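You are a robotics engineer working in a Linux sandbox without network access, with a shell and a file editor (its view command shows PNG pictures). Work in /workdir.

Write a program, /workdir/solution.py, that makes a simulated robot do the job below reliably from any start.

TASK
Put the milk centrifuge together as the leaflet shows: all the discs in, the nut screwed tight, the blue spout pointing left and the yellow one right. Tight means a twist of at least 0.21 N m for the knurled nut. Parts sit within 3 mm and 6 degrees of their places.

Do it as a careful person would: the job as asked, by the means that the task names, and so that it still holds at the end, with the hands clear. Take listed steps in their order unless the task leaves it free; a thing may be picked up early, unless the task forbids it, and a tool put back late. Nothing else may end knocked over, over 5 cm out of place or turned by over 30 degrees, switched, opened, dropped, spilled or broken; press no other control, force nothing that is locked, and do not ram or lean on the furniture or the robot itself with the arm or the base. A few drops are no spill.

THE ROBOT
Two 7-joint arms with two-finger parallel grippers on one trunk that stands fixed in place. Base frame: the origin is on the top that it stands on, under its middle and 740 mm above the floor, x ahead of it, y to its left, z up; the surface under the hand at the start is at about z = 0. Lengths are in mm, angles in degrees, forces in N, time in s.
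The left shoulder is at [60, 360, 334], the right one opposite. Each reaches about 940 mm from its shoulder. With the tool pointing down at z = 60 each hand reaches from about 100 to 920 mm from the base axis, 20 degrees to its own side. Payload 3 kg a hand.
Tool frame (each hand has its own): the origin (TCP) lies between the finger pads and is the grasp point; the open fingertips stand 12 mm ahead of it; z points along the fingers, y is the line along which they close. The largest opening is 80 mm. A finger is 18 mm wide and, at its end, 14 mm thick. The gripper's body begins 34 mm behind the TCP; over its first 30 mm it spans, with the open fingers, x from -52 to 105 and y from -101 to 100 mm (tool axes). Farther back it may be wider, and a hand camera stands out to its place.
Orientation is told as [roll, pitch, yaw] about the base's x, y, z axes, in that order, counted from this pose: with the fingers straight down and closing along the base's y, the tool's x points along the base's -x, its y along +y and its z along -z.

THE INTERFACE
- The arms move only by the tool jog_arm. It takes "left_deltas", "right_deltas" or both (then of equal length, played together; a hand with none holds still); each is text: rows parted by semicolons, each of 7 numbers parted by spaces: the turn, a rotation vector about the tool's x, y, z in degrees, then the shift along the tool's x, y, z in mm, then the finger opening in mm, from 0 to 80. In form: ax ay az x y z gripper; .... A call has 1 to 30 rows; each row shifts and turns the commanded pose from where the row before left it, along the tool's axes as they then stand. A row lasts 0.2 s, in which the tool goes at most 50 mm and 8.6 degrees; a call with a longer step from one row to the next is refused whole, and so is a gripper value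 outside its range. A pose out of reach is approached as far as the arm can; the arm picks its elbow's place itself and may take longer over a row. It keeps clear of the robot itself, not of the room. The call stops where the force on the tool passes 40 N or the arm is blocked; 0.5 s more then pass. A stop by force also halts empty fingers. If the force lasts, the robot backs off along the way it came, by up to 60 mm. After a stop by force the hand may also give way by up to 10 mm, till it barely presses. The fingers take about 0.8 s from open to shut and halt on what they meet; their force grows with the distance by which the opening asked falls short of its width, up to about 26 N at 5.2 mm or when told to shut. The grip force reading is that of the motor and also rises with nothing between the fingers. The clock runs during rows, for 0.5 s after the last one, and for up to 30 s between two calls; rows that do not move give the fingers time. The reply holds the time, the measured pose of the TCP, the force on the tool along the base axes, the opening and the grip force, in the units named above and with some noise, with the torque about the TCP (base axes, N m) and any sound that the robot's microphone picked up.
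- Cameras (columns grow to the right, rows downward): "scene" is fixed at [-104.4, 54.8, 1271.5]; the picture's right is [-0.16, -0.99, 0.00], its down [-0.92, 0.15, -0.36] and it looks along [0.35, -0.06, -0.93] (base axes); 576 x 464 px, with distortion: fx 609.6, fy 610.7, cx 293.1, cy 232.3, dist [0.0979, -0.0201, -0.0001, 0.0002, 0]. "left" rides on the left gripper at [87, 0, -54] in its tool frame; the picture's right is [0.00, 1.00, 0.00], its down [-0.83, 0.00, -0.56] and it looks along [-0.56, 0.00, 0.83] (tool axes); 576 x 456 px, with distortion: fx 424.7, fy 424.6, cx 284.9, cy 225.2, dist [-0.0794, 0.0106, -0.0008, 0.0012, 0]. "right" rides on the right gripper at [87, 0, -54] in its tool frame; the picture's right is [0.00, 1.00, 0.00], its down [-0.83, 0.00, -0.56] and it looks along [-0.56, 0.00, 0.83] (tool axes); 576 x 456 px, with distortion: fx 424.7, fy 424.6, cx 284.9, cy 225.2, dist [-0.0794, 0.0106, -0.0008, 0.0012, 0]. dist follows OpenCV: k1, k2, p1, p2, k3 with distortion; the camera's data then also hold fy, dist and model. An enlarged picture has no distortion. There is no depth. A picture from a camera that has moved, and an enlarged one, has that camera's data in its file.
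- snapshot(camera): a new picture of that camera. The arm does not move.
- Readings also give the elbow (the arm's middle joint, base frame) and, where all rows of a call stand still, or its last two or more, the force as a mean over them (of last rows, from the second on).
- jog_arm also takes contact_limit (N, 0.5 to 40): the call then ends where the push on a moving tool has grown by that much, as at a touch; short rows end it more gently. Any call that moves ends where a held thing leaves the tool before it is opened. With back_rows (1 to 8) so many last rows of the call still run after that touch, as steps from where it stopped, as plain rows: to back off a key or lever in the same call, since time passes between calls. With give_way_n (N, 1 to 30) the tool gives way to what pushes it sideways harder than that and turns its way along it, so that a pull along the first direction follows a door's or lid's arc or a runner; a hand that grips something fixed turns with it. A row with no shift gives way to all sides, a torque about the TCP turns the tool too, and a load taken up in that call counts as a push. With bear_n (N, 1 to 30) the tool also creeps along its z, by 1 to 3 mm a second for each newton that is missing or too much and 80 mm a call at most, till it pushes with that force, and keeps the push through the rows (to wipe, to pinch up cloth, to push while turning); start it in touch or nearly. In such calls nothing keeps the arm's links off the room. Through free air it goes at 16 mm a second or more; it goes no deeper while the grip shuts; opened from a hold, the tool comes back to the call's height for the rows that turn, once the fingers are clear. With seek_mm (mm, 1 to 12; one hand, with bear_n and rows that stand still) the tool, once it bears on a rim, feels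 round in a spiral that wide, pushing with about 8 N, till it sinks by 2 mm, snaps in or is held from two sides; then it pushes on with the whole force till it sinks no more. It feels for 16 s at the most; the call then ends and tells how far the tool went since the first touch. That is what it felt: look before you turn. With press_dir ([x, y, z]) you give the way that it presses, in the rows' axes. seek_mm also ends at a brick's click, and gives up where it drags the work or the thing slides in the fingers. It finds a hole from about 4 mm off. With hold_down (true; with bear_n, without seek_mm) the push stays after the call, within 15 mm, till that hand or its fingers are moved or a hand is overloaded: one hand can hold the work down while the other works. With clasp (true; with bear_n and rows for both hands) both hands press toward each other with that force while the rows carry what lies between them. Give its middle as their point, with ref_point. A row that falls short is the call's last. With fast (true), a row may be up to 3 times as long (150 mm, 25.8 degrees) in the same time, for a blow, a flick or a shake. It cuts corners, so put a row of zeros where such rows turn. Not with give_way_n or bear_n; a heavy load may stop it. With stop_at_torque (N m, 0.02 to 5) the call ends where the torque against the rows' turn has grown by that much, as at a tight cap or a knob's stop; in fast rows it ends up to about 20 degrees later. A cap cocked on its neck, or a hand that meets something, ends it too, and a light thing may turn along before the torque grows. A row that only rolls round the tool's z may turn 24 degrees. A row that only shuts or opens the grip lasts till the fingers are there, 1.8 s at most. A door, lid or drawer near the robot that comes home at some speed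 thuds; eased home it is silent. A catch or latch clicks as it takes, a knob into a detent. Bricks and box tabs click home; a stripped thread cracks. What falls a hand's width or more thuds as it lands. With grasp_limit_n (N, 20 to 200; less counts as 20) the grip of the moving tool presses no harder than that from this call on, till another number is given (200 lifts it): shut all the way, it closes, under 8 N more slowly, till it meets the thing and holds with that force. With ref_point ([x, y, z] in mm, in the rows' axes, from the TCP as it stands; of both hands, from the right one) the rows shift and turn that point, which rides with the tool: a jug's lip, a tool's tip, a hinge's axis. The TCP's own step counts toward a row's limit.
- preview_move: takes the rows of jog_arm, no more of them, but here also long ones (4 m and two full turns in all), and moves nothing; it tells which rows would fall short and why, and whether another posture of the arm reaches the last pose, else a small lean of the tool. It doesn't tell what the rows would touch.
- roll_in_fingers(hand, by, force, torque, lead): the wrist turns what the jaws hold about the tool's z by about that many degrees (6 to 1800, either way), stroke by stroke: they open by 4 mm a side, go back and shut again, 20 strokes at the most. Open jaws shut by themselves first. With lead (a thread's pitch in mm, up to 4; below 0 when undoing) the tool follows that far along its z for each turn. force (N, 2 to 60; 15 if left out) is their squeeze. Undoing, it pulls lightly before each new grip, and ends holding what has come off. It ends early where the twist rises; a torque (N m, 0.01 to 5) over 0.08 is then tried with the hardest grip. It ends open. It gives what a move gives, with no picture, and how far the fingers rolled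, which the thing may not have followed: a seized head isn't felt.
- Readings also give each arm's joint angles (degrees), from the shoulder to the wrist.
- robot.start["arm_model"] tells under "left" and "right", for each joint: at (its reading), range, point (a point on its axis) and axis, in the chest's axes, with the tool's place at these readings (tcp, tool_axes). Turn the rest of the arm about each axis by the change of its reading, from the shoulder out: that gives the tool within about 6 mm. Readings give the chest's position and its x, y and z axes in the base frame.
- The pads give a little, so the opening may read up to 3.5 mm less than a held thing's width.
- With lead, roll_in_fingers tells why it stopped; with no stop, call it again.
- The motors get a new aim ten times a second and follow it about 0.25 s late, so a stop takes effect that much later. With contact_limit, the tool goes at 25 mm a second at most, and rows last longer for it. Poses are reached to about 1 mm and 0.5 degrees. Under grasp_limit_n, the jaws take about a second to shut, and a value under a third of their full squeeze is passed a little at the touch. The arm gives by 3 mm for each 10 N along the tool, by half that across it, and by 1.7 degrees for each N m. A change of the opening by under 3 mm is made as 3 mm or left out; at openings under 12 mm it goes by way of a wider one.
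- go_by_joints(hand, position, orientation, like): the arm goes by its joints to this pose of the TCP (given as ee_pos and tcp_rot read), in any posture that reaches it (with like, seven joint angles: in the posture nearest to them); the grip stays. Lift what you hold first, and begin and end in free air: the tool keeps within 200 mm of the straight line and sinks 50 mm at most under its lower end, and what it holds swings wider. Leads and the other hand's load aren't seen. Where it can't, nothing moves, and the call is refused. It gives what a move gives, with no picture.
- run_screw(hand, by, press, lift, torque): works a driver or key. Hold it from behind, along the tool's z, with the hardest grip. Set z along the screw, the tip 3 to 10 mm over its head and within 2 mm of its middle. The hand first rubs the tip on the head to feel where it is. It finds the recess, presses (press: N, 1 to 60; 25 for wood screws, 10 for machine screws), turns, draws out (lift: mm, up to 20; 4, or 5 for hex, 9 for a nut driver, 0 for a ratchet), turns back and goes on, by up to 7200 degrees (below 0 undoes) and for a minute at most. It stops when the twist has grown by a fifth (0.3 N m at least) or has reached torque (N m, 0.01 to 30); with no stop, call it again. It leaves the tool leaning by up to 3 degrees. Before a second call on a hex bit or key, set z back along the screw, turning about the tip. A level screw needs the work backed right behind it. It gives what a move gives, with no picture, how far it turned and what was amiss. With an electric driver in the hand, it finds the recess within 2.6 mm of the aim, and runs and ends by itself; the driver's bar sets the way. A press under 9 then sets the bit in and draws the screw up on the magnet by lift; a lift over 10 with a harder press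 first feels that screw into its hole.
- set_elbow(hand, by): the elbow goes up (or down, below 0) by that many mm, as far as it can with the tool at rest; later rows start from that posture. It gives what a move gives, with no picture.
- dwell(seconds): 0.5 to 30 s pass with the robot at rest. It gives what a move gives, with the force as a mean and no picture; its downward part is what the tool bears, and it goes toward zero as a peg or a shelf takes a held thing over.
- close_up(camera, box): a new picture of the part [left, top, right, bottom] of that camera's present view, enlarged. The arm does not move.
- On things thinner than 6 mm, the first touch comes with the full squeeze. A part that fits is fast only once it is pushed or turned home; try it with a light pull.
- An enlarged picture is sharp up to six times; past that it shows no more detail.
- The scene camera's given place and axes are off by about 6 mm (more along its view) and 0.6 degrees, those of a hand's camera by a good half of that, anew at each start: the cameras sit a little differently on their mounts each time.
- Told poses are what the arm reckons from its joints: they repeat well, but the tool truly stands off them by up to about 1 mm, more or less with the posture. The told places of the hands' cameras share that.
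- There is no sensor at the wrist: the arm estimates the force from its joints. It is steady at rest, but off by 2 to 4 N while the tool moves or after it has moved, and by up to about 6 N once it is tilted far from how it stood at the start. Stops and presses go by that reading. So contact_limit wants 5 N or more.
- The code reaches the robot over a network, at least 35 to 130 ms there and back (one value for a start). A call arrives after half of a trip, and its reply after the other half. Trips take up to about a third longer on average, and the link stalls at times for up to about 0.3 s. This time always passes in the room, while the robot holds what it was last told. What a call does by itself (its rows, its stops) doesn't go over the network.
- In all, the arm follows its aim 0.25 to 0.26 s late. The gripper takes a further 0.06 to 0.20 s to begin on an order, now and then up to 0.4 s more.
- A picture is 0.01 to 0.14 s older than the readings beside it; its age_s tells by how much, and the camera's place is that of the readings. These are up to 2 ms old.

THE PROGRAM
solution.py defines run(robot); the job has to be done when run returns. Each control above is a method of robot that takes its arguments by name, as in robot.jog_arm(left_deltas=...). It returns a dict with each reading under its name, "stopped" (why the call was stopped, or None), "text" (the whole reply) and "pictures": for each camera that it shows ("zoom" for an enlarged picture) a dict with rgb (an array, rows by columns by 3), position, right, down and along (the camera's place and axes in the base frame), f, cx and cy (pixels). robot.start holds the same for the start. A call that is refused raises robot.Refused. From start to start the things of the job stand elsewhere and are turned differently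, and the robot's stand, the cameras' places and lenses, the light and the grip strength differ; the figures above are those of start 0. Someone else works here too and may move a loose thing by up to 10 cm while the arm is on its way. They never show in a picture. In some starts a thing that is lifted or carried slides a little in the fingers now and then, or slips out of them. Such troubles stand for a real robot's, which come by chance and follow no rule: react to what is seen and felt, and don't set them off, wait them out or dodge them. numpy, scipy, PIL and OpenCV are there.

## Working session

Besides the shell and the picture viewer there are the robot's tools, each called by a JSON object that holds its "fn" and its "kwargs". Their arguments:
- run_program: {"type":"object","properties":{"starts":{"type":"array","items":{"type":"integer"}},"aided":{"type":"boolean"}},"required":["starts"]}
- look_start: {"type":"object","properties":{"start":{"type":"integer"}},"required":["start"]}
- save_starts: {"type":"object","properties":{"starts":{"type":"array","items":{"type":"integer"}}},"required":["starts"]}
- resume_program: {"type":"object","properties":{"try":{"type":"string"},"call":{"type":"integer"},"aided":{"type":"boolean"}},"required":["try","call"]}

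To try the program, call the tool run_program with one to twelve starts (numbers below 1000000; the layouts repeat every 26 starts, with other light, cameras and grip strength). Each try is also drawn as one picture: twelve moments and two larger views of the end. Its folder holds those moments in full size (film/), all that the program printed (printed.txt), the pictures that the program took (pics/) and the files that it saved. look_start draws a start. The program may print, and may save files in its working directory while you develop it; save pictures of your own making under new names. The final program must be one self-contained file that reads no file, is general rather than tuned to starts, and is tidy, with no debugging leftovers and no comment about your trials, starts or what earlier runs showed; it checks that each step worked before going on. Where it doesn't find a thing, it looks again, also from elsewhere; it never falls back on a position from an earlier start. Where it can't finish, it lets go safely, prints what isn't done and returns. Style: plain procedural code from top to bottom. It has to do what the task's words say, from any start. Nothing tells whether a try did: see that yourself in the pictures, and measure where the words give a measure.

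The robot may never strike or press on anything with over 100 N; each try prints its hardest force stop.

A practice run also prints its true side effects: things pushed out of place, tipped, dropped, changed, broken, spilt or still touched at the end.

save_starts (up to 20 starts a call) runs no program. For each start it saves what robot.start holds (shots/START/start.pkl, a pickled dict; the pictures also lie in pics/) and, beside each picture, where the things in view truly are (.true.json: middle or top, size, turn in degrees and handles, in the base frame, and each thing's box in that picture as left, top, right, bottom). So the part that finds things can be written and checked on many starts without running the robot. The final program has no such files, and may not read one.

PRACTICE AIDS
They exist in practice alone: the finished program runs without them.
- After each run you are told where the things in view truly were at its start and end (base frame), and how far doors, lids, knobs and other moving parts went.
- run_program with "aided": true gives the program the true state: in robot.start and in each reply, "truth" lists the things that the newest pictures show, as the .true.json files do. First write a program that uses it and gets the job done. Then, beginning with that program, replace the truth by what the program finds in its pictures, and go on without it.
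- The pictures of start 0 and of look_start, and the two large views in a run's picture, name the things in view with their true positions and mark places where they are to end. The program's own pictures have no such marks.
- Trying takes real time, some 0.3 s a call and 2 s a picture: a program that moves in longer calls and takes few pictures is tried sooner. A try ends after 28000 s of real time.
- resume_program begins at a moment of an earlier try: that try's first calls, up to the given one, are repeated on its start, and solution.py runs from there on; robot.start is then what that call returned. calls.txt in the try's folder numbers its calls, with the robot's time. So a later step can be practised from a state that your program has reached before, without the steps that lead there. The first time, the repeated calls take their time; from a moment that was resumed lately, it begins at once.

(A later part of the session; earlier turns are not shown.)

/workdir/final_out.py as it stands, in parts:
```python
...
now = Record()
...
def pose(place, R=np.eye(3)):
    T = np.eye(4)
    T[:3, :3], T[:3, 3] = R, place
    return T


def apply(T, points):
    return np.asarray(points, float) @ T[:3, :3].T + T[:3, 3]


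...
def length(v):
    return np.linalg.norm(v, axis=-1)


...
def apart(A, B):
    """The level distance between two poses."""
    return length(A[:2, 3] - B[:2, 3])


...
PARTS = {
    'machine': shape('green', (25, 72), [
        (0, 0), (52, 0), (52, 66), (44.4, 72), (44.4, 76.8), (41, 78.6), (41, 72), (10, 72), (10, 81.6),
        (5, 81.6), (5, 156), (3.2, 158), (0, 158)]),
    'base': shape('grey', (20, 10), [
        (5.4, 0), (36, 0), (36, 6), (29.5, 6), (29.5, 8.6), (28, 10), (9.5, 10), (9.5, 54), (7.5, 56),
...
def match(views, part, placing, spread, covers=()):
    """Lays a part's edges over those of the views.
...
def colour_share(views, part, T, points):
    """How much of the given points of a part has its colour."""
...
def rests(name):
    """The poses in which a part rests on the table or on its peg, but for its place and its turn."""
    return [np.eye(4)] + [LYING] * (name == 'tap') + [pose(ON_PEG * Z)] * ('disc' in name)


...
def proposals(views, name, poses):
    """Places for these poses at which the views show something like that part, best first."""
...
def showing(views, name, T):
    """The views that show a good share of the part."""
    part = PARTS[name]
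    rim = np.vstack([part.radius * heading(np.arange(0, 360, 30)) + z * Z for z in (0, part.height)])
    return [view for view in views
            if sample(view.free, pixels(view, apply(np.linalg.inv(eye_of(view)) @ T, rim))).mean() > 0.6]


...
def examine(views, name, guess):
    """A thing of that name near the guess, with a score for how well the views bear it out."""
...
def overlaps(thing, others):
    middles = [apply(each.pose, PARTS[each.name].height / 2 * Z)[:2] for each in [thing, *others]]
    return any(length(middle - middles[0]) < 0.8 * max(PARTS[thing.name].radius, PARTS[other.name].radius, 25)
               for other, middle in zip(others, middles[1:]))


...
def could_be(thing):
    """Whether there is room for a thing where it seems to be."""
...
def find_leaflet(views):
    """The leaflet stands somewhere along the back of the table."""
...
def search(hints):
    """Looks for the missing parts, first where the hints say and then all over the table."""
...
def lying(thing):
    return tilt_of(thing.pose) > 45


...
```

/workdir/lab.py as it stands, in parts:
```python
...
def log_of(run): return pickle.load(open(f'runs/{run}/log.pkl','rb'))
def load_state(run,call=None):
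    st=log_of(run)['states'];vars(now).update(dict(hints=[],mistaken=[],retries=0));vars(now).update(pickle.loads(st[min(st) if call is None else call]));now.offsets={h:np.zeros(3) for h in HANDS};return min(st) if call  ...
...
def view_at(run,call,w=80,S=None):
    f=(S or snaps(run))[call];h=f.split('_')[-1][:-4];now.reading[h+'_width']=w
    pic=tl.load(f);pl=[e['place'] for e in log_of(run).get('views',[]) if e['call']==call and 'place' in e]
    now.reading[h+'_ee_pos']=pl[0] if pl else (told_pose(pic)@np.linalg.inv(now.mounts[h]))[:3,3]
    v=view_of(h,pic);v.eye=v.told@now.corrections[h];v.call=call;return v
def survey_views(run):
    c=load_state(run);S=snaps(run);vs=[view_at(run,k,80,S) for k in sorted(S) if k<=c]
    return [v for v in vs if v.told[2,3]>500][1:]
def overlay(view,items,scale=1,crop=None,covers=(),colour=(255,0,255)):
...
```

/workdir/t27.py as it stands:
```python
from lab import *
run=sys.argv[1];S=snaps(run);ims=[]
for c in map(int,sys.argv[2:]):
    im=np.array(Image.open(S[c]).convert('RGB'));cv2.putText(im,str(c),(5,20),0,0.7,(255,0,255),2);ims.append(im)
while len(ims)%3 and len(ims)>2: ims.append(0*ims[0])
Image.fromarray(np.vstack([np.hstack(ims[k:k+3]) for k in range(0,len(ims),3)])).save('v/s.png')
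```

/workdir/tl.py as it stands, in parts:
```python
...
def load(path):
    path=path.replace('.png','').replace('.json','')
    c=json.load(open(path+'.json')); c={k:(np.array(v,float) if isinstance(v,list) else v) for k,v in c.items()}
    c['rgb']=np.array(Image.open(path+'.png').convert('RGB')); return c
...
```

```bash
cd /workdir && for s in 29 30 32 33 34 39 40 42 44 62 64 71; do grep -H "held thing left" -B2 runs/036_start$s/notes.txt | cut -c10-175 | sed 's/notes.txt//'; done
```

```text
start32/-347|462|918 in hand disc same 0.65 slid 0.65 [-0.1 -0.   0. ] [ 0. -0. -0.] 55.30 of 0.68
start32/-347|462|919 place disc [-31.7  11.6  89.5 139.8 -17.6  41.3 -64. ] 48.52
start32/:348|463|921 STOPPED go_by_joints stopped (right hand): the held thing left the tool; the commanded pose is now the measured one
start32/-348|463|921 SOUND heard: thud
start32/:348|463|921 SETBACK the right arm was stopped on its way: stopped (right hand): the held thing left the tool; the commanded pose is now the measured
start33/-370|471|919 refused left [-78.1  19.6 102.7 158.8 141.3 -31.7  14.1] [ -6.   18.7  51.3 135.4  70.7   9.   17.6]
start33/-371|473|922 refused left [-41.1  18.6  75.9 146.7 107.5 -10.8  14.5] [ -6.   18.7  51.3 135.4  70.7   9.   17.6]
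start33/:374|477|928 STOPPED go_by_joints stopped (left hand): the held thing left the tool; the commanded pose is now the measured one
start33/-374|477|928 SOUND heard: thud
start33/:374|477|928 SETBACK the left arm was stopped on its way: stopped (left hand): the held thing left the tool; the commanded pose is now the measured o

start33/-400|523|973 shut 55.90 32.80 [0.9, -0.8, -0.1]
start33/-401|523|974 gripped [-0.  -0.2 10.7] [-0.1 -0.2  0.1] 0.28 free [ 0.  0. -0.] [ 0. -0.  0.] 0.27
start33/:403|526|978 STOPPED jog_arm stopped in row 1 (left hand): the held thing left the tool; the commanded pose is now the measured one
start62/-118|185|527 in hand cone same 0.46 slid 0.46 [ 0.  -0.  -0.1] [ 0.  -0.1 -0. ] 25.50 of 0.47
start62/-118|185|527 place cone [ 66.2  17.6  -0.3 111.4   0.2  50.7 -24. ] 54.91
start62/:119|187|528 STOPPED go_by_joints stopped (left hand): the held thing left the tool; the commanded pose is now the measured one
start62/:119|187|528 SETBACK the left arm was stopped on its way: stopped (left hand): the held thing left the tool; the commanded pose is now the measured o

start62/-393|503|1023 shut 34.60 26.90 [1.6, 1.4, 1.9]
start62/-394|503|1024 gripped [ 0.2 -0.  26.8] [-0.6  0.1 -0.2] 0.59 free [-0.1  0.   0.1] [-0. -0. -0.] 0.59
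start62/:396|506|1029 STOPPED jog_arm stopped in row 3 (left hand): the held thing left the tool; the commanded pose is now the measured one

start62/-844|1116|2328 shut 3.40 27.40 [-0.4, 0.3, 1.1]
start62/-845|1116|2329 gripped [  0.9 -62.6  76.9] [-0.5  1.6  0.1] 0.50 free [-0.2 -0.2  0.3] [ 0.1 -0.   0. ] 0.51
start62/:847|1119|2333 STOPPED jog_arm stopped in row 3 (right hand): the held thing left the tool; the commanded pose is now the measured one
start64/-370|491|1064 shut 34.40 28.20 [0.8, -0.1, 0.3]
start64/-371|491|1065 gripped [-0.1  0.2 26.2] [-0.2 -0.6 -0.3] 0.47 free [-0.1 -0.   0.1] [0.2 0.  0. ] 0.49
start64/:372|493|1067 STOPPED jog_arm stopped in row 5 (left hand): the held thing left the tool; the commanded pose is now the measured one

start64/-466|618|1315 in hand nut same 0.47 slid 0.46 [-0.2  0.   0.1] [ 0. -0. -0.] 28.70 of 0.50
start64/-466|618|1324 aside nut [520.    0.3   0. ] 90.00 86.01
start64/:467|629|1340 STOPPED go_by_joints stopped (right hand): the held thing left the tool; the commanded pose is now the measured one
start64/-467|629|1340 SOUND heard: thud
start64/:467|629|1340 SETBACK the right arm was stopped on its way: stopped (right hand): the held thing left the tool; the commanded pose is now the measure
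start71/-343|451|897 in hand disc same 0.63 slid 0.63 [-0.1 -0.   0. ] [ 0.  -0.1  0. ] 55.10 of 0.61
start71/-343|451|897 place disc [-14.3 -41.5  66.1 158.1  48.9  53.4 -49. ] 43.53
start71/:344|453|900 STOPPED go_by_joints stopped (right hand): the held thing left the tool; the commanded pose is now the measured one
start71/-344|453|900 SOUND heard: thud
start71/:344|453|900 SETBACK the right arm was stopped on its way: stopped (right hand): the held thing left the tool; the commanded pose is now the measured
```

```bash
cd /workdir && python3 - <<'E'
import glob,re
tot={}
for f in sorted(glob.glob('runs/0[23]*_start*/notes.txt')):
    if re.search('03[2345]_',f): continue
    n=0;name='';down='';plan=''
    for l in open(f):
        w=l.split()
        if len(w)<2: continue
        if w[1]=='plan': name=' '.join(w[2:4])
        if w[1]=='down': down=re.search(r'\[.*?\]',l).group()
        if w[1]=='shut': n+=1;t=float(w[0].split('|')[1]);sh=' '.join(w[2:4])
        if w[1]=='gripped':
            g=re.search(r'\[.*?\]',l).group()
            if name.startswith('disc'):
                z=float(g[1:-1].split()[2]);tot[round(z)]=tot.get(round(z),0)+1
        if w[1]=='STOPPED' and 'held thing left' in l: print(f[5:16],'grasp',n,name,w[2],'dt',float(w[0].split('|')[1])-t,'t',t,'down',down,'shut',sh,g)
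print(sorted(tot.items()))
E
python3 t27.py 036_start33 379 382 385 $(grep snapshot runs/036_start33/calls.txt | awk '$1>390 && $1<=403{print $1}' | head -3)
```

```text
024_start13 grasp 18 float right go_by_joints dt 6.0 t 931.0 down [-0.1 -0.7 -0.1] shut 47.70 43.10 [-0.2  0.1 19.1]
031_start15 grasp 2 ring left jog_arm dt 3.0 t 151.0 down [ 1.  -0.4  0.4] shut 4.20 36.80 [-9.8 32.8 13.7]
031_start15 grasp 17 yellow spout jog_arm dt 2.0 t 831.0 down [-0.1 -0.6 -0.5] shut 2.90 36.90 [  0.  -46.3  34.9]
031_start15 grasp 19 yellow spout jog_arm dt 4.0 t 912.0 down [-0.4 -0.3  0.2] shut 3.00 37.40 [  0.  -46.3  35.5]
031_start19 grasp 5 disc left jog_arm dt 3.0 t 238.0 down [0.5 0.3 0.9] shut 55.00 38.30 [ 0.4  0.1 11.8]
036_start32 grasp 10 disc right go_by_joints dt 5.0 t 458.0 down [-0.4  0.3  2.6] shut 55.30 36.90 [-0.8 -0.1 13.3]
036_start33 grasp 11 disc left go_by_joints dt 11.0 t 466.0 down [-0.  -0.6  2.8] shut 56.60 32.60 [-0.3 -0.1 13.5]
036_start33 grasp 12 disc left jog_arm dt 3.0 t 523.0 down [-0.1 -0.   0.1] shut 55.90 32.80 [-0.  -0.2 10.7]
036_start62 grasp 3 cone left go_by_joints dt 5.0 t 182.0 down [0.2 0.1 0. ] shut 25.50 27.00 [ 0.5 -0.  38.2]
036_start62 grasp 12 brass disc jog_arm dt 3.0 t 503.0 down [-0.9 -0.1 -0.1] shut 34.60 26.90 [ 0.2 -0.  26.8]
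036_start62 grasp 23 tank right jog_arm dt 3.0 t 1116.0 down [-0.2  0.5  0. ] shut 3.40 27.40 [  0.9 -62.6  76.9]
036_start64 grasp 11 brass disc jog_arm dt 2.0 t 491.0 down [-0.3 -0.7 -0.5] shut 34.40 28.20 [-0.1  0.2 26.2]
036_start64 grasp 14 nut right go_by_joints dt 15.0 t 614.0 down [-0.2  0.3 -0.3] shut 28.70 28.20 [-0.  -0.2 13.8]
036_start71 grasp 10 disc right go_by_joints dt 6.0 t 447.0 down [-0.2  0.7  2.6] shut 55.10 41.90 [ 0.6  0.1 13.4]
[(10, 52), (11, 156), (12, 20), (13, 39), (14, 10)]
```

View /workdir/v/s.png

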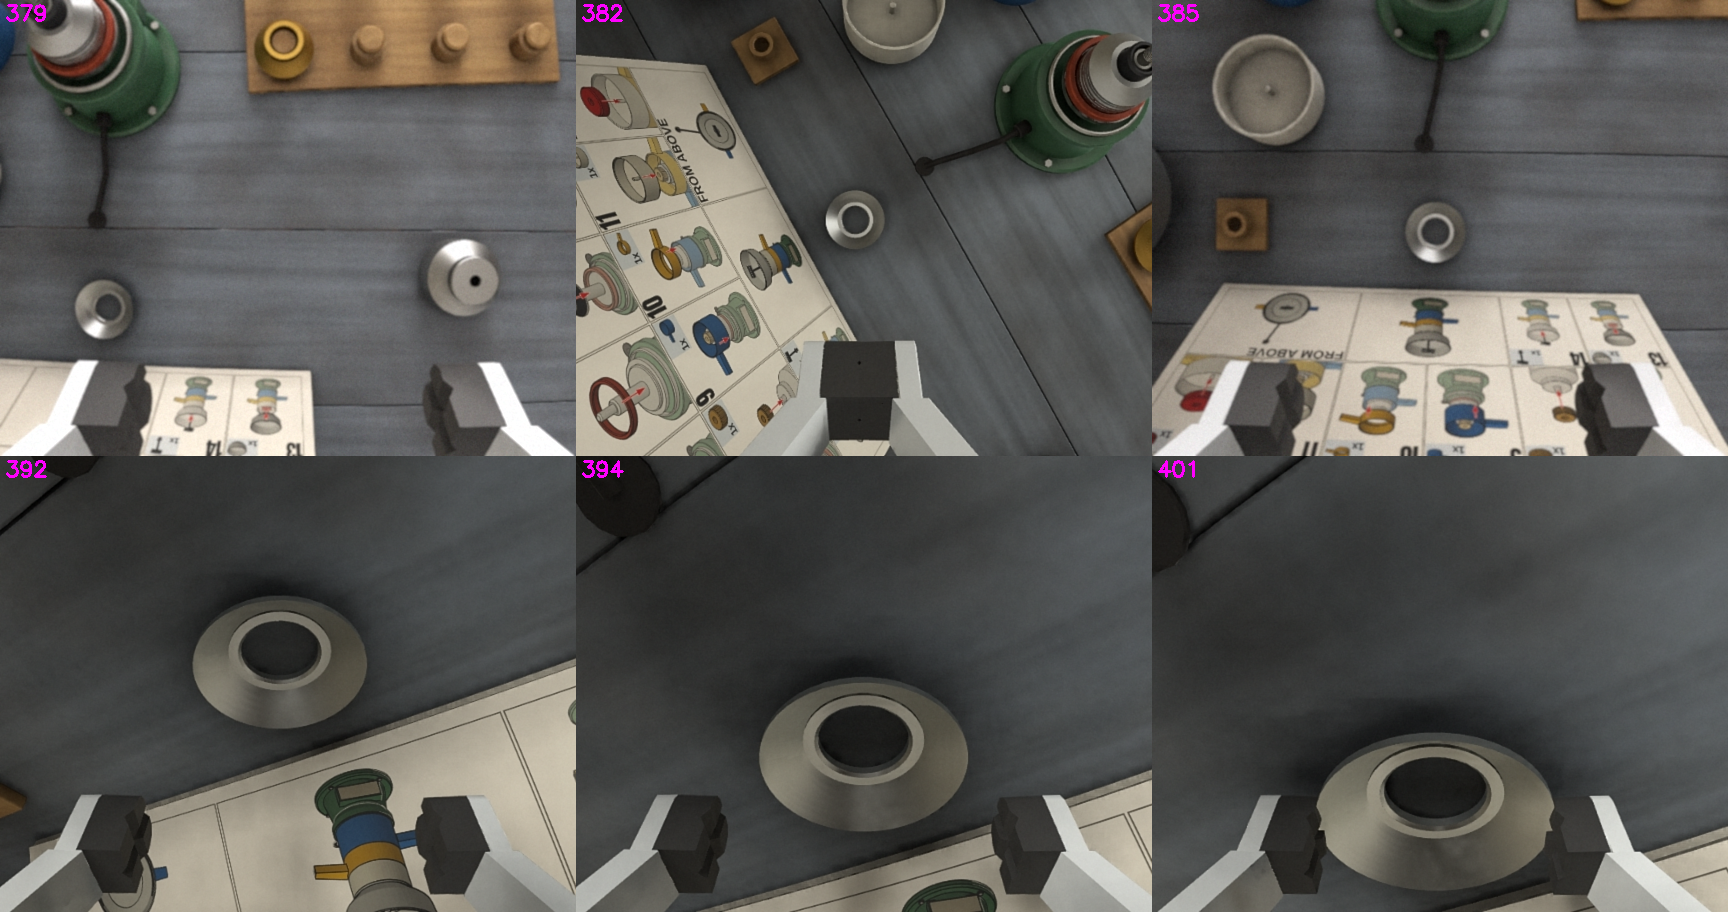

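```bash
cd /workdir && awk '/===== tap/{c++} c>=1' runs/036_start34/notes.txt | grep -v review | cut -c1-190 | head -44; python3 t27.py 036_start34 $(grep snapshot runs/036_start34/calls.txt | awk '$1>705 && $1<=732{print $1}' | tail -6)
```

```text
695|867|1801 ===== tap
697|870|1805 plan tap right [ 17.8  17.1  11.9 127.1  -5.9  36.2 -84. ] pitch 0 span 14 100.45 65.38
701|875|1810 measured tap [537.5 -85.5   0.2] [-0.5  1.   0.2] tilt 0.00 0.58
701|875|1810    level [537.5 -85.4   0. ] 0.58
703|876|1812 measured tap [537.5 -85.    0.8] [-0.   0.4  0.8] tilt 0.00 0.60
703|876|1812    level [537.3 -84.6   0.2] 0.60
709|882|1817    lower  -0.66
709|882|1817 down [ 0.3  0.5 -0.7] [0.3, -0.6, -0.5]
710|883|1820 shut 13.30 35.80 [0.4, -0.6, -0.2]
711|883|1820 gripped [ 0.8  0.8 78.3] [ 0.2 -0.3  0.1] 0.56 free [ 0.7  0.2 -1. ] [-0.5  0.6 -0. ] 0.62
714|886|1826 in hand tap same 0.65 slid 0.65 [ 0.  -0.  -0.1] [ 0.   0.1 -0. ] 13.30 of 0.62
714|886|1826 place tap [ 38.7 -21.4  15.2 135.3   5.7  65.  -39. ] 54.77
718|891|1836 in hand tap same 0.38 slid 0.53 [-40.4   1.7 -17.4] [ -1.4 -34.8   0.2] 13.30 of 0.62
720|893|1840 in hand tap same 0.00 slid 0.44 [ 0.8  0.6 -0.3] [-0.   0.3 -0.7] 13.30 of 0.62
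720|893|1840 under [ -1.    1.  186.1] 0.39
726|899|1849    lower  -0.05
726|899|1849 lowered [-0.3  0.1 -2.5] home 0.00 [-0.1, 0.6, 1.0]
730|903|1856 seated tap [ 0.1  0.3 -1.2] tilt 2.47 yaw 2.33 0.23
730|903|1856    level [ 0.2  0.7 -0. ] 0.13
732|904|1858 seated tap [0.5 0.7 1.6] tilt 1.65 yaw 0.71 0.21
732|904|1858    level [ 1.4  2.2 -0. ] 0.16
732|904|1858 WRONG
732|904|1858 SETBACK the tap does not sit right
732|904|1858 ===== tap
741|918|1872 seated tap [ 0.5 -0.7 -3.6] tilt 4.38 yaw -2.40 0.14
741|918|1873    level [-0.2 -0.5 -0. ] 0.11
743|922|1884 search [310.3  -0.1] ['tap'] []
745|930|1897 search [440.3  -0.1] ['tap'] [('tap', array([223.8, -27.2,  10.9]), 94, 0.34)]
745|930|1903 SETBACK no hand gets to the tap
745|930|1903 ===== tap
745|930|1908 SETBACK no hand gets to the tap
745|930|1908 ===== tap
745|930|1913 SETBACK no hand gets to the tap
745|930|1913 ===== tap
745|930|1918 SETBACK no hand gets to the tap
745|930|1918 ===== tap
745|930|1924 SETBACK no hand gets to the tap
745|930|1924 ===== tap
745|930|1930 SETBACK no hand gets to the tap
```

View /workdir/v/s.png

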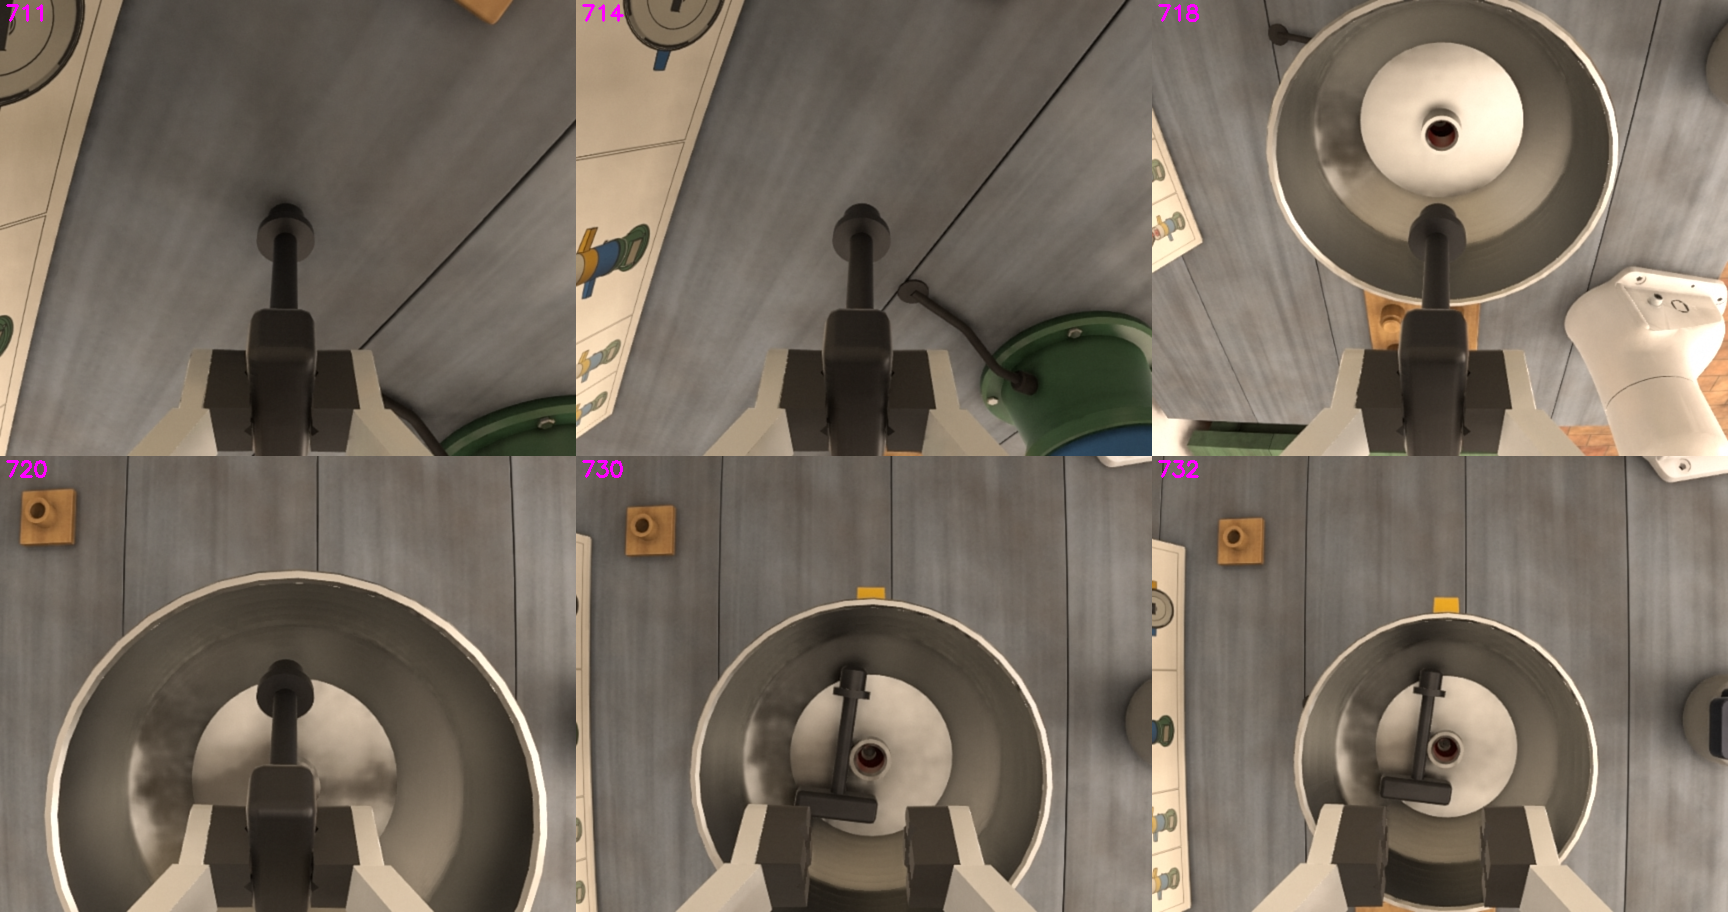

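```bash
cd /workdir && grep "found" runs/036_start64/notes.txt | grep -o "('tap[^)]*)"; awk '/===== tap/{c++} c>=1' runs/036_start64/notes.txt | cut -c1-170 | grep -v "=====" | head -50; grep -n "plan tap\|aside tap\|make room" runs/036_start64/notes.txt | cut -c1-150
```

```text
('tap', 419.0, -125.0, 11.0, 0.23)
822|1128|2390    review tap 0.20 1.12
822|1128|2390 moved? tap [ 397.7 -409.9   10.9] [ 397.3 -408.9   10.9] 0.20
824|1130|2398 search [ 397.7 -409.9] ['tap'] [('tap', array([ 385.8, -442.1,    0. ]), 0, 0.24)]
824|1130|2398 SETBACK something has been moved
826|1138|2404    review tap 0.24 1.67
826|1138|2404 plan tap right [ 53.6 -48.4 -81.1 161.8 -66.8  53.5 -29. ] pitch 0 span 14 70.96 92.63
830|1143|2409 measured tap [ 388.3 -441.8    0. ] [2.5 0.3 0. ] tilt 0.00 0.06
830|1143|2409    level [ 388.6 -441.1    0. ] 0.07
830|1143|2409 SETBACK the tap is not where it was
833|1148|2420 search [ 385.8 -442.1] ['tap'] [('tap', array([ 372.7, -441.2,    0. ]), 0, 0.25)]
835|1156|2426    review tap 0.24 2.43
835|1156|2426 plan tap right [-13.6 -15.8  -1.1 169.9  -0.7  25.9  16. ] pitch 0 span 44 62.46 99
839|1160|2430 measured tap [ 372.  -440.8   -0.1] [-0.7  0.3 -0.1] tilt 0.00 0.04
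839|1160|2430    level [ 372.  -440.7    0. ] 0.04
839|1160|2430 SETBACK the tap is not where it was
842|1165|2441 search [ 372.7 -441.2] ['tap'] []
844|1173|2453 search [ 502.7 -441.2] ['tap'] []
846|1181|2466 search [ 372.7 -311.2] ['tap'] [('tap', array([ 397.3, -409. ,   10.9]), 94, 0.3)]
848|1189|2472    review tap 0.20 0.70
848|1189|2472 moved? tap [ 397.3 -409.    10.9] [ 397.6 -409.6   10.9] 0.20
850|1191|2480 search [ 397.3 -409. ] ['tap'] []
852|1199|2492 search [ 527.3 -409. ] ['tap'] [('tap', array([ 393.3, -406.5,   10.9]), 94, 0.23)]
852|1199|2492 SETBACK something has been moved
854|1207|2499    review tap 0.18 0.80
854|1207|2499 moved? tap [ 393.3 -406.5   10.9] [ 393.6 -407.2   10.9] 0.18
856|1208|2506 search [ 393.3 -406.5] ['tap'] []
858|1217|2519 search [ 523.3 -406.5] ['tap'] [('tap', array([ 401.1, -410.8,   10.9]), 94, 0.22)]
858|1217|2519 SETBACK something has been moved
860|1225|2525    review tap 0.19 1.10
860|1225|2525 moved? tap [ 401.1 -410.8   10.9] [ 400.  -410.8   10.9] 0.19
862|1226|2532 search [ 401.1 -410.8] ['tap'] [('tap', array([ 381.4, -424.5,    0. ]), 0, 0.29)]
862|1226|2532 SETBACK something has been moved
864|1234|2538    review tap 0.24 1.90
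864|1234|2538 plan tap right [ -7.  -15.   -5.2 169.1  -3.1  25.9  21. ] pitch 0 span 44 65.83 99
868|1238|2541 measured tap [ 379.2 -427.9    0.2] [-2.2 -3.4  0.2] tilt 0.00 0.04
868|1238|2541    level [ 379.  -427.8   -0. ] 0.05
868|1238|2541 SETBACK the tap is not where it was
483:764|1053|2282 make room tap -inf
485:766|1060|2289 plan tap right [ -1.1  21.2  26.9 136.2  24.7  53.2  31. ] pitch 42 span 8 69.60 14.47
493:780|1074|2307 aside tap [ 397.4 -409.5   10.9] -30.00 71.20
523:826|1138|2404 plan tap right [ 53.6 -48.4 -81.1 161.8 -66.8  53.5 -29. ] pitch 0 span 14 70.96 92.63
530:835|1156|2426 plan tap right [-13.6 -15.8  -1.1 169.9  -0.7  25.9  16. ] pitch 0 span 44 62.46 99
556:864|1234|2538 plan tap right [ -7.  -15.   -5.2 169.1  -3.1  25.9  21. ] pitch 0 span 44 65.83 99
```

```bash
cd /workdir && cat > t52.py <<'E'
from lab import *
run='036_start64';L=log_of(run);W={e['call']:e['width'] for e in L['views']}
load_state(run,max(k for k in L['states'] if k<=822));th=[t for t in now.loose if t.name=='tap'][0]
ims=[]
for c in (822,824,846,830):
    v=view_at(run,c,W[c]);print(c,v.faint,now.table)
    e=examine([v],'tap',th.pose);print(e.support,e.score,colour_share([v],PARTS['tap'],e.pose,PARTS['tap'].patch))
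    a=overlay(v,[('tap',e.pose)],3,420) if c!=830 else cv2.resize(overlay(v,[('tap',th.pose)],1),(420,420))
    ims.append(a)
    s=np.sqrt(v.slopes[...,0]+v.slopes[...,2]);v.rgb=np.dstack([255*s/(s+v.faint)]*3);ims.append(overlay(v,[('tap',e.pose)],3,420) if c!=830 else cv2.resize(overlay(v,[],1),(420,420)))
Image.fromarray(np.vstack([np.hstack(ims[0::2]),np.hstack(ims[1::2])])).save('v/s.png')
E
python3 t52.py
```

```text
822 3.0731466 {'left': array([112.1, 110. ,  97. ], dtype=float32), 'right': array([82.3, 78.4, 68.2], dtype=float32)}
0.1994728 0.1994728 1.0
824 3.0948017 {'left': array([112.1, 110. ,  97. ], dtype=float32), 'right': array([82.3, 78.4, 68.2], dtype=float32)}
0.20963769 0.20963769 1.0
846 3.0612812 {'left': array([112.1, 110. ,  97. ], dtype=float32), 'right': array([82.3, 78.4, 68.2], dtype=float32)}
0.29722828 0.29722828 1.0
830 3.0692694 {'left': array([112.1, 110. ,  97. ], dtype=float32), 'right': array([82.3, 78.4, 68.2], dtype=float32)}
0.25284025 0.1645389605516442 0.35076252723311546
```

View /workdir/v/s.png

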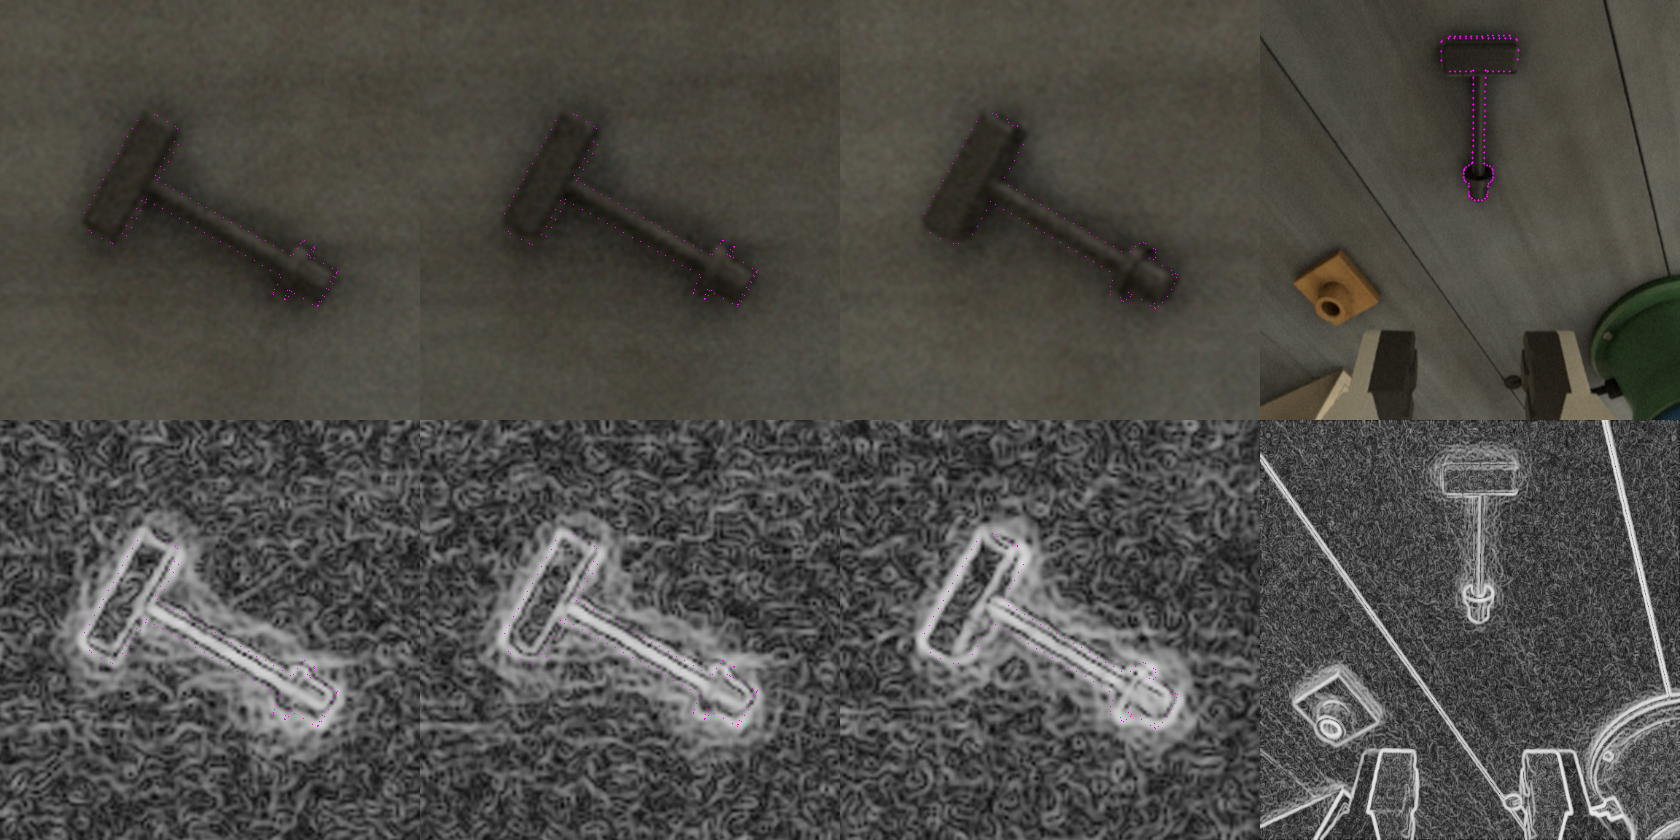

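```bash
cd /workdir && python3 - <<'E'
import glob,re,numpy as np
for f in sorted(glob.glob('runs/03[16]_start*/notes.txt')):
    out=[]
    for l in open(f):
        m=re.match(r'(\d+)\S* in hand (.*) same (\S+) slid (\S+) \[(.*?)\] \[(.*?)\] (\S+) of (\S+)',l)
        if m:
            a,b=float(m[3]),float(m[4]);t=np.array(m[5].split(),float);r=np.array(m[6].split(),float)
            if b>1.15*a+0.02 and (np.abs(t).max()>0.8 or np.abs(r).max()>1.5): out.append('%s %s %.2f>%.2f/%s t%s r%s'%(m[1],m[2],a,b,m[8],t.round(0).astype(int),r.round(0).astype(int)))
    print(f[5:16],'; '.join(out))
E
grep -n "passed" -B6 -A3 runs/036_start40/notes.txt | cut -c1-170; grep -n "SETBACK" -B9 runs/036_start44/notes.txt | grep -v review | cut -c1-170;  grep -n "finds no way" -B8 runs/036_start62/notes.txt | grep -v review | cut -c1-170
```

```text
031_start0/ 
031_start15 713 yellow spout 0.38>0.52/0.40 t[-1  0  1] r[ 0 -1  0]
031_start19 90 ring 0.15>0.54/0.43 t[-3  1  2] r[-1 -2 -1]
031_start6/ 
036_start29 166 disc 0.14>0.55/0.53 t[1 0 0] r[1 6 0]; 264 disc 0.07>0.50/0.60 t[1 0 0] r[-1 16  0]; 272 disc 0.07>0.51/0.60 t[-1  0  0] r[  1 -22  -1]
036_start30 448 nut 0.02>0.41/0.50 t[-1  0  2] r[  1 -12   0]; 456 nut 0.30>0.40/0.50 t[ 2  0 -1] r[0 3 0]; 499 nut 0.34>0.51/0.53 t[-1  0  1] r[ 0 -1  0]
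036_start32 
036_start33 456 disc 0.05>0.23/0.28 t[0 0 0] r[ 0 -8  0]; 463 disc 0.02>0.22/0.28 t[0 0 0] r[  0 -11   0]; 474 disc 0.13>0.21/0.28 t[0 0 0] r[ 0 -2  0]; 483 disc 0.06>0.20/0.28 t[-7  0 21] r[0 1 0]
036_start34 338 disc 0.15>0.57/0.73 t[-1  0  0] r[1 0 1]; 718 tap 0.38>0.53/0.62 t[-40   2 -17] r[ -1 -35   0]
036_start39 318 disc 0.06>0.50/0.66 t[1 0 0] r[-2 15  0]; 329 disc 0.03>0.52/0.66 t[-3  0 -1] r[  2 -20  -1]; 468 nut 0.30>0.45/0.57 t[0 0 1] r[ 0 -1  0]
036_start40 
036_start42 
036_start44 
036_start62 92 ring 0.44>0.60/0.54 t[-1  0  0] r[-2 -2 -1]; 368 disc 0.17>0.60/0.54 t[ 0  0 -1] r[0 4 0]; 674 blue spout 0.50>0.65/0.60 t[1 2 2] r[ 0  2 -1]; 903 tap 0.16>0.47/0.57 t[-1  0  5] r[0 0 1]
036_start64 85 ring 0.43>0.52/0.42 t[-1  0  1] r[ 2 -1  2]; 780 tap 0.36>0.50/0.51 t[-4  0  6] r[0 6 0]; 784 tap 0.37>0.62/0.51 t[-2  0  3] r[0 0 0]
036_start71 248 disc 0.04>0.55/0.48 t[0 0 4] r[0 0 0]
305-439|533|1118 gripped [ 0.9  0.3 14.2] [-0.4 -0.3 -0.1] 0.52 free [-0.5  0.   0.3] [-0.1 -0.2 -0. ] 0.52
306-442|536|1123 in hand nut same 0.51 slid 0.52 [-0.3 -0.   0.2] [ 0.  -0.1  0. ] 28.80 of 0.52
307-442|536|1124 place nut [  59.1   -6.8   -3.9  148.3   -0.6   38.2 -169. ] 51.51
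308-446|543|1134 in hand nut same 0.44 slid 0.45 [-0.1 -0.   0.1] [0.1 0.2 0. ] 28.80 of 0.52
309-448|544|1136 in hand nut same 0.48 slid 0.48 [-0.2 -0.   0.2] [0.  0.1 0. ] 28.80 of 0.52
310-448|544|1136 under [-0.1 -0.2 95.3] 0.58
311:450|546|1139 STOPPED jog_arm stopped in row 2 (right hand): the force on the tool passed its limit at 40 N (the readings are from after the
312:450|546|1139    lower stopped in row 2 (right hand): the force on the tool passed  4.45
313-450|546|1139 lowered [-0.  -0.  10.4] home 10.00 [2.6, -1.0, -1.3]
314-451|546|1140 in hand nut same 0.09 slid 0.48 [ 0.3 -0.2  0.8] [ 0.6 -1.5  0. ] 28.50 of 0.52
315-454|552|1150 pulled 0.10 [13.7, 9.5, -18.1]
13-42|90|353 plan disc left [   1.6   61.7   70.6  132.3 -106.5   70.1  -74. ] pitch 32 span 58 33.17 -2.02
14-47|97|363 measured disc [ 248.6 -124.8    3.6] [0.2 0.2 0.7] tilt 10.29 0.61
15-49|98|365 measured disc [ 249.  -124.7    3.6] [ 0.4  0.1 -0. ] tilt 10.20 0.55
16-53|103|369    lower stopped in row 4 (left hand): the force on the tool changed  5.12
17-55|105|372    lower stopped in row 3 (left hand): the force on the tool changed  5.22
18-55|105|372 down [-0.4 -0.1  5.2] [0.5, -0.6, 2.7]
19:55|105|372 SETBACK the fingers do not get down to the disc
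394-637|843|1976 refused right [ 29.1 -10.4 -50.9 145.9 -95.7 -25.4  -0.1] [ 105.5  -58.9  -57.4  154.4  -48.6   74.3 -187. ]
395-637|843|1976 refused right [ 29.1 -10.4 -50.9 145.9 -95.7 -25.4  -0.1] [ 67.3 -34.6 -54.1 150.1 -72.2  24.4 -93.5]
396-637|843|1977 refused right [ 29.1 -10.4 -50.9 145.9 -95.7 -25.4  -0.1] [ 48.2 -22.5 -52.5 148.  -83.9  -0.5 -46.8]
397-638|843|1977 every row is in reach
398-638|843|1977 refused right [ 29.1 -10.4 -50.9 145.9 -95.7 -25.4  -0.1] [ 105.5  -58.9  -57.4  154.4  -48.6   74.3 -187. ]
399-638|843|1978 refused right [ 29.1 -10.4 -50.9 145.9 -95.7 -25.4  -0.1] [ 67.3 -34.6 -54.1 150.1 -72.2  24.4 -93.5]
400-638|843|1978 refused right [ 29.1 -10.4 -50.9 145.9 -95.7 -25.4  -0.1] [ 48.2 -22.5 -52.5 148.  -83.9  -0.5 -46.8]
401-639|843|1978 every row is in reach
402:639|843|1978 SETBACK the right arm finds no way
```

```bash
cd /workdir && python3 - <<'E'
import glob,re,numpy as np
rows={}
for f in sorted(glob.glob('runs/03[16]_start*/notes.txt'))+sorted(glob.glob('runs/025_start*/notes.txt')):
    name=''
    for l in open(f):
        w=l.split()
        if len(w)>2 and w[1]=='=====': name=' '.join(w[2:])
        m=re.match(r'(\d+)\S* lowered \[(.*?)\] home (\S+)',l)
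        if m:
            d=np.array(m[2].split(),float);over=d[2]-float(m[3])
            if over>3: print(f[5:16],m[1],name,d,m[3])
            elif name=='disc': rows.setdefault(int(float(m[3])//3.5),[]).append(over)
            elif name in('tap',): rows.setdefault(name,[]).append(over)
for k,v in rows.items(): print(k,len(v),np.round(np.percentile(v,[0,50,100]),1))
E
sed -n '/^25[0-9]|/,/^27[0-9]|.*RIGHT/p' runs/036_start29/notes.txt | cut -c1-150 | head -24; cat t40.py
```

```text
036_start29 164 disc [ 0.1  0.6 30.1] 20.63
036_start29 262 disc [-0.3  0.6 18.8] 10.90
036_start29 270 disc [-0.8  0.  19.4] 10.90
036_start33 434 disc [ 0.4 -0.5 19.6] 0.39
036_start33 439 disc [-0.8  0.5 19.6] 0.39
036_start33 447 disc [ 0.6 -1.9 19.5] 0.39
036_start33 454 disc [ 1.2  0.8 27.2] 0.39
036_start33 461 disc [-0.8 -0.2 27.6] 0.39
036_start33 467 disc [ 1.5 -1.7 28.2] 0.39
036_start33 472 disc [-0.6  1.2 27.6] 0.39
036_start33 478 disc [-0.5 -2.4 23. ] 0.39
036_start33 531 disc [ 0.7 -0.5 19.6] 0.64
036_start33 536 disc [-1.   0.8 19.8] 0.64
036_start33 544 disc [ 0.5 -1.7 19.8] 0.64
036_start33 552 disc [ 1.2  0.9 19.6] 0.64
036_start33 559 disc [-1.6 -0.  28.6] 0.64
036_start33 568 disc [ 1.6 -1.5 19.6] 0.64
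036_start33 573 disc [-0.3  1.1 19.8] 0.64
036_start33 581 disc [ 0.1 -1.7 19.5] 0.64
036_start39 315 disc [ 0.3 -0.9 12.3] 2.48
036_start39 326 disc [ 0.3  0.2 10.2] 2.48
036_start62 366 disc [ 0.1  0.4 10.2] 0.00
025_start15 364 disc [0.4 0.2 9.5] 0.00
025_start2/ 168 disc [ 0.2  0.2 30.1] 21.48
025_start5/ 331 disc [ 0.6 -0.5 12.2] 0.00
025_start5/ 338 disc [-0.1 -0.6  8.6] 0.00
6 15 [-0.2  0.3  1.1]
4 29 [-0.9 -0.   0.8]
3 25 [-0.4  0.1  0.7]
2 24 [-0.8  0.1  0.8]
0 48 [-1.9 -0.2  1.5]
tap 21 [-2.5  0.7  1. ]
1 21 [-0.7  0.   1. ]
5 24 [-0.5 -0.   1. ]
250|341|740 shut 56.80 25.70 [-1.0, 0.5, 1.7]
251|341|741 gripped [ 0.   0.4 10.4] [-0.2  0.  -0.3] 0.57 free [-0.1 -0.   0.2] [ 0.1  0.3 -0. ] 0.60
254|344|747 in hand disc same 0.56 slid 0.58 [-0.2  0.   0. ] [-0.  -0.3 -0. ] 56.80 of 0.60
254|344|747 place disc [-13.7 -40.   65.7 158.4  48.1  52.   -4. ] 42.62
257|349|754 in hand disc same 0.47 slid 0.51 [-0.2 -0.1  0. ] [ 0.1 -0.4 -0. ] 56.80 of 0.60
259|351|758 in hand disc same 0.49 slid 0.52 [-0.2 -0.1  0. ] [ 0.2 -0.4  0. ] 56.80 of 0.60
259|351|758 under [ -0.8  -0.5 101.9] 0.50
261|354|766    lower stopped in row 8 (right hand): the force on the tool changed 7.90
262|355|771    lower stopped in row 2 (right hand): the force on the tool changed 7.90
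262|355|771 lowered [-0.3  0.6 18.8] home 10.90 [-0.1, -0.9, 1.9]
264|356|775 in hand disc same 0.07 slid 0.50 [ 0.8 -0.  -0.5] [-1. 16.  0.] 56.80 of 0.60
264|356|775    tipped [-15.8  -3.9   0. ]
269|363|793    lower stopped in row 9 (right hand): the force on the tool changed 8.67
270|364|801    lower stopped in row 2 (right hand): the force on the tool changed 8.47
270|364|801 lowered [-0.8  0.  19.4] home 10.90 [0.6, 0.2, 1.8]
272|365|805 in hand disc same 0.07 slid 0.51 [-1.4 -0.  -0.1] [  1.3 -21.6  -0.7] 56.80 of 0.60
272|365|805    tipped [21.3  5.5 -0. ]
277|372|827    lower  -0.42
277|372|827 lowered [ 0.3 -0.4 10.5] home 10.90 [0.1, -0.3, 0.7]
281|376|835 seated disc [-0.1  0.4 -0.2] tilt 0.50 yaw 0.00 0.40
281|376|835    level [-0.   0.4 -0.1] 0.40
281|376|835 RIGHT
281|376|835 ===== disc
284|381|841    review disc 0.62 0.72
"""replays the in-hand checks of logged runs with the present code"""
from lab import *
import re,lab
last=[]
def note(*a): last[:]=a
lab.note=note
only=os.environ.get('ONLY')
for run in sys.argv[1:]:
    L=log_of(run);load_state(run);S=snaps(run);E={}
    for e in L['log']: E.setdefault(e['call'],[]).append(e)
    for l in open(f'runs/{run}/notes.txt'):
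        m=re.match(r'(\d+)\|\d+\|\d+ (gripped|in hand)',l)
        if not m: continue
        c=int(m[1]);e=E[c][0];name=e['name']
        if only and only not in name: continue
        v=view_at(run,c,e['width'],S);v.eye=e['eye'];v.tool=e['tool'];h=e['camera']
        now.stack=[Record(name=n,pose=T) for n,T in e['stack']]
        if m[2]=='gripped':
            grip=np.linalg.inv(v.tool)@e['pose'];sw=1.5*bool(PARTS[name].bars)
            seen,better=in_tool(v,name,grip,(1,0.7,1,1,1.5,sw))
            now.held=Record(name=name,hand=h,seen=seen,grip=grip,support=better)
            continue
        before=now.held.seen;t='';cov=stack_covers() if apart(e['pose'],now.machine)<20 else ()
        try: check_grip(v,cov)
        except Setback: t='SLIPPED'
        o=re.search(r'same (\S+) slid (\S+) (.*)',l);old=float(o[2])>1.15*float(o[1])+0.02
        if t or now.held.seen is not before or old or last[3]<0.75*now.held.support:
            print(run[1:].replace('_start','/'),c,name[:6],'%.2f: %.2f %.2f'%(now.held.support,last[3],last[5]),'*' if now.held.seen is not before else ' ',re.sub(' +',' ',str(last[6])+str(last[7])),t,'| old',o[1],o[2],re.sub(' +',' ',o[3]) if old else '',flush=True)
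```

```bash
cd /workdir && cat > t53.py <<'E'
from lab import *
out=[]
for run in sys.argv[2:]:
    vs=survey_views(run);now.leaflet=find_leaflet(vs);taps=[t for t in now.loose if t.name=='tap']
    if not taps: print(run,'no tap');continue
    tap=taps[0];known=[t for t in now.loose if t is not tap];mid=lambda T:apply(T,41*Z)
    for k,views in enumerate([vs]+[[v] for v in vs]):
        seen=bool(showing(views,'tap',tap.pose));res=[];tried=[]
        for T in proposals(views,'tap',rests('tap')):
            g=Record(name='tap',pose=T)
            if len(tried)<6 and not overlaps(g,known) and could_be(g) and all(apart(T,o)>8 or abs(T[2,3]-o[2,3])>5 for o in tried):
                tried.append(T);e=examine(views,'tap',T)
                if could_be(e): res.append((lying(e),bool(lying(e)==lying(tap) and length(apply(e.pose,75*Z)-apply(tap.pose,75*Z))<8 and length(e.pose[:3,3]-tap.pose[:3,3])<10),float(length((mid(e.pose)-mid(tap.pose))[:2])),float(e.score),float(e.support)))
        out.append(dict(run=run,k=k,seen=seen,lying=lying(tap),res=res))
pickle.dump(out,open(sys.argv[1],'wb'))
E
(python3 t53.py /tmp/a.pkl $(ls -d runs/036_start* runs/031_start* | cut -c6-) > /tmp/a.txt 2>&1 &) ; python3 t53.py /tmp/b.pkl $(ls -d runs/025_start* runs/024_start* runs/035_start38 runs/023_start12 | cut -c6-) > /tmp/b.txt 2>&1; sleep 20; cat /tmp/a.txt /tmp/b.txt; cat > t54.py <<'E'
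import pickle,numpy as np
o=pickle.load(open('/tmp/a.pkl','rb'))+pickle.load(open('/tmp/b.pkl','rb'))
def best(r,f): return max([x[3] for x in r['res'] if f(x)],default=0)
for multi in (True,False):
  for ly in (True,False):
    rs=[r for r in o if (r['k']==0)==multi and r['seen'] and r['lying']==ly]
    A=np.array([(best(r,lambda x:x[1]),best(r,lambda x:not x[1] and x[0]),best(r,lambda x:not x[1] and not x[0])) for r in rs])
    print('multi',multi,'lying',ly,len(rs));print(' true',np.percentile(A[:,0],[0,5,25,50,100]).round(2),'false lying',np.percentile(A[:,1],[50,90,100]).round(2),'false standing',np.percentile(A[:,2],[50,90,100]).round(2))
    for b in (1,1.25,1.4,1.6): 
        t=A[:,0]*(b if ly else 1);print('  bonus',b,'wins',((t>np.maximum(A[:,1]*b,A[:,2]))&(t>0.22)).sum(),'false wins',((t<np.maximum(A[:,1]*b,A[:,2]))&(np.maximum(A[:,1]*b,A[:,2])>0.22)).sum())
rs=[r for r in o if not r['seen']];A=np.array([(best(r,lambda x:x[0]),best(r,lambda x:not x[0])) for r in rs]);print('unseen',len(rs),np.percentile(A,[50,90,97,100],axis=0).round(2).T)
E
python3 t54.py
```

```text
Still running in the background as job /tmp/bash_jobs.1000/ccbf876175ab (pid 11837).
```

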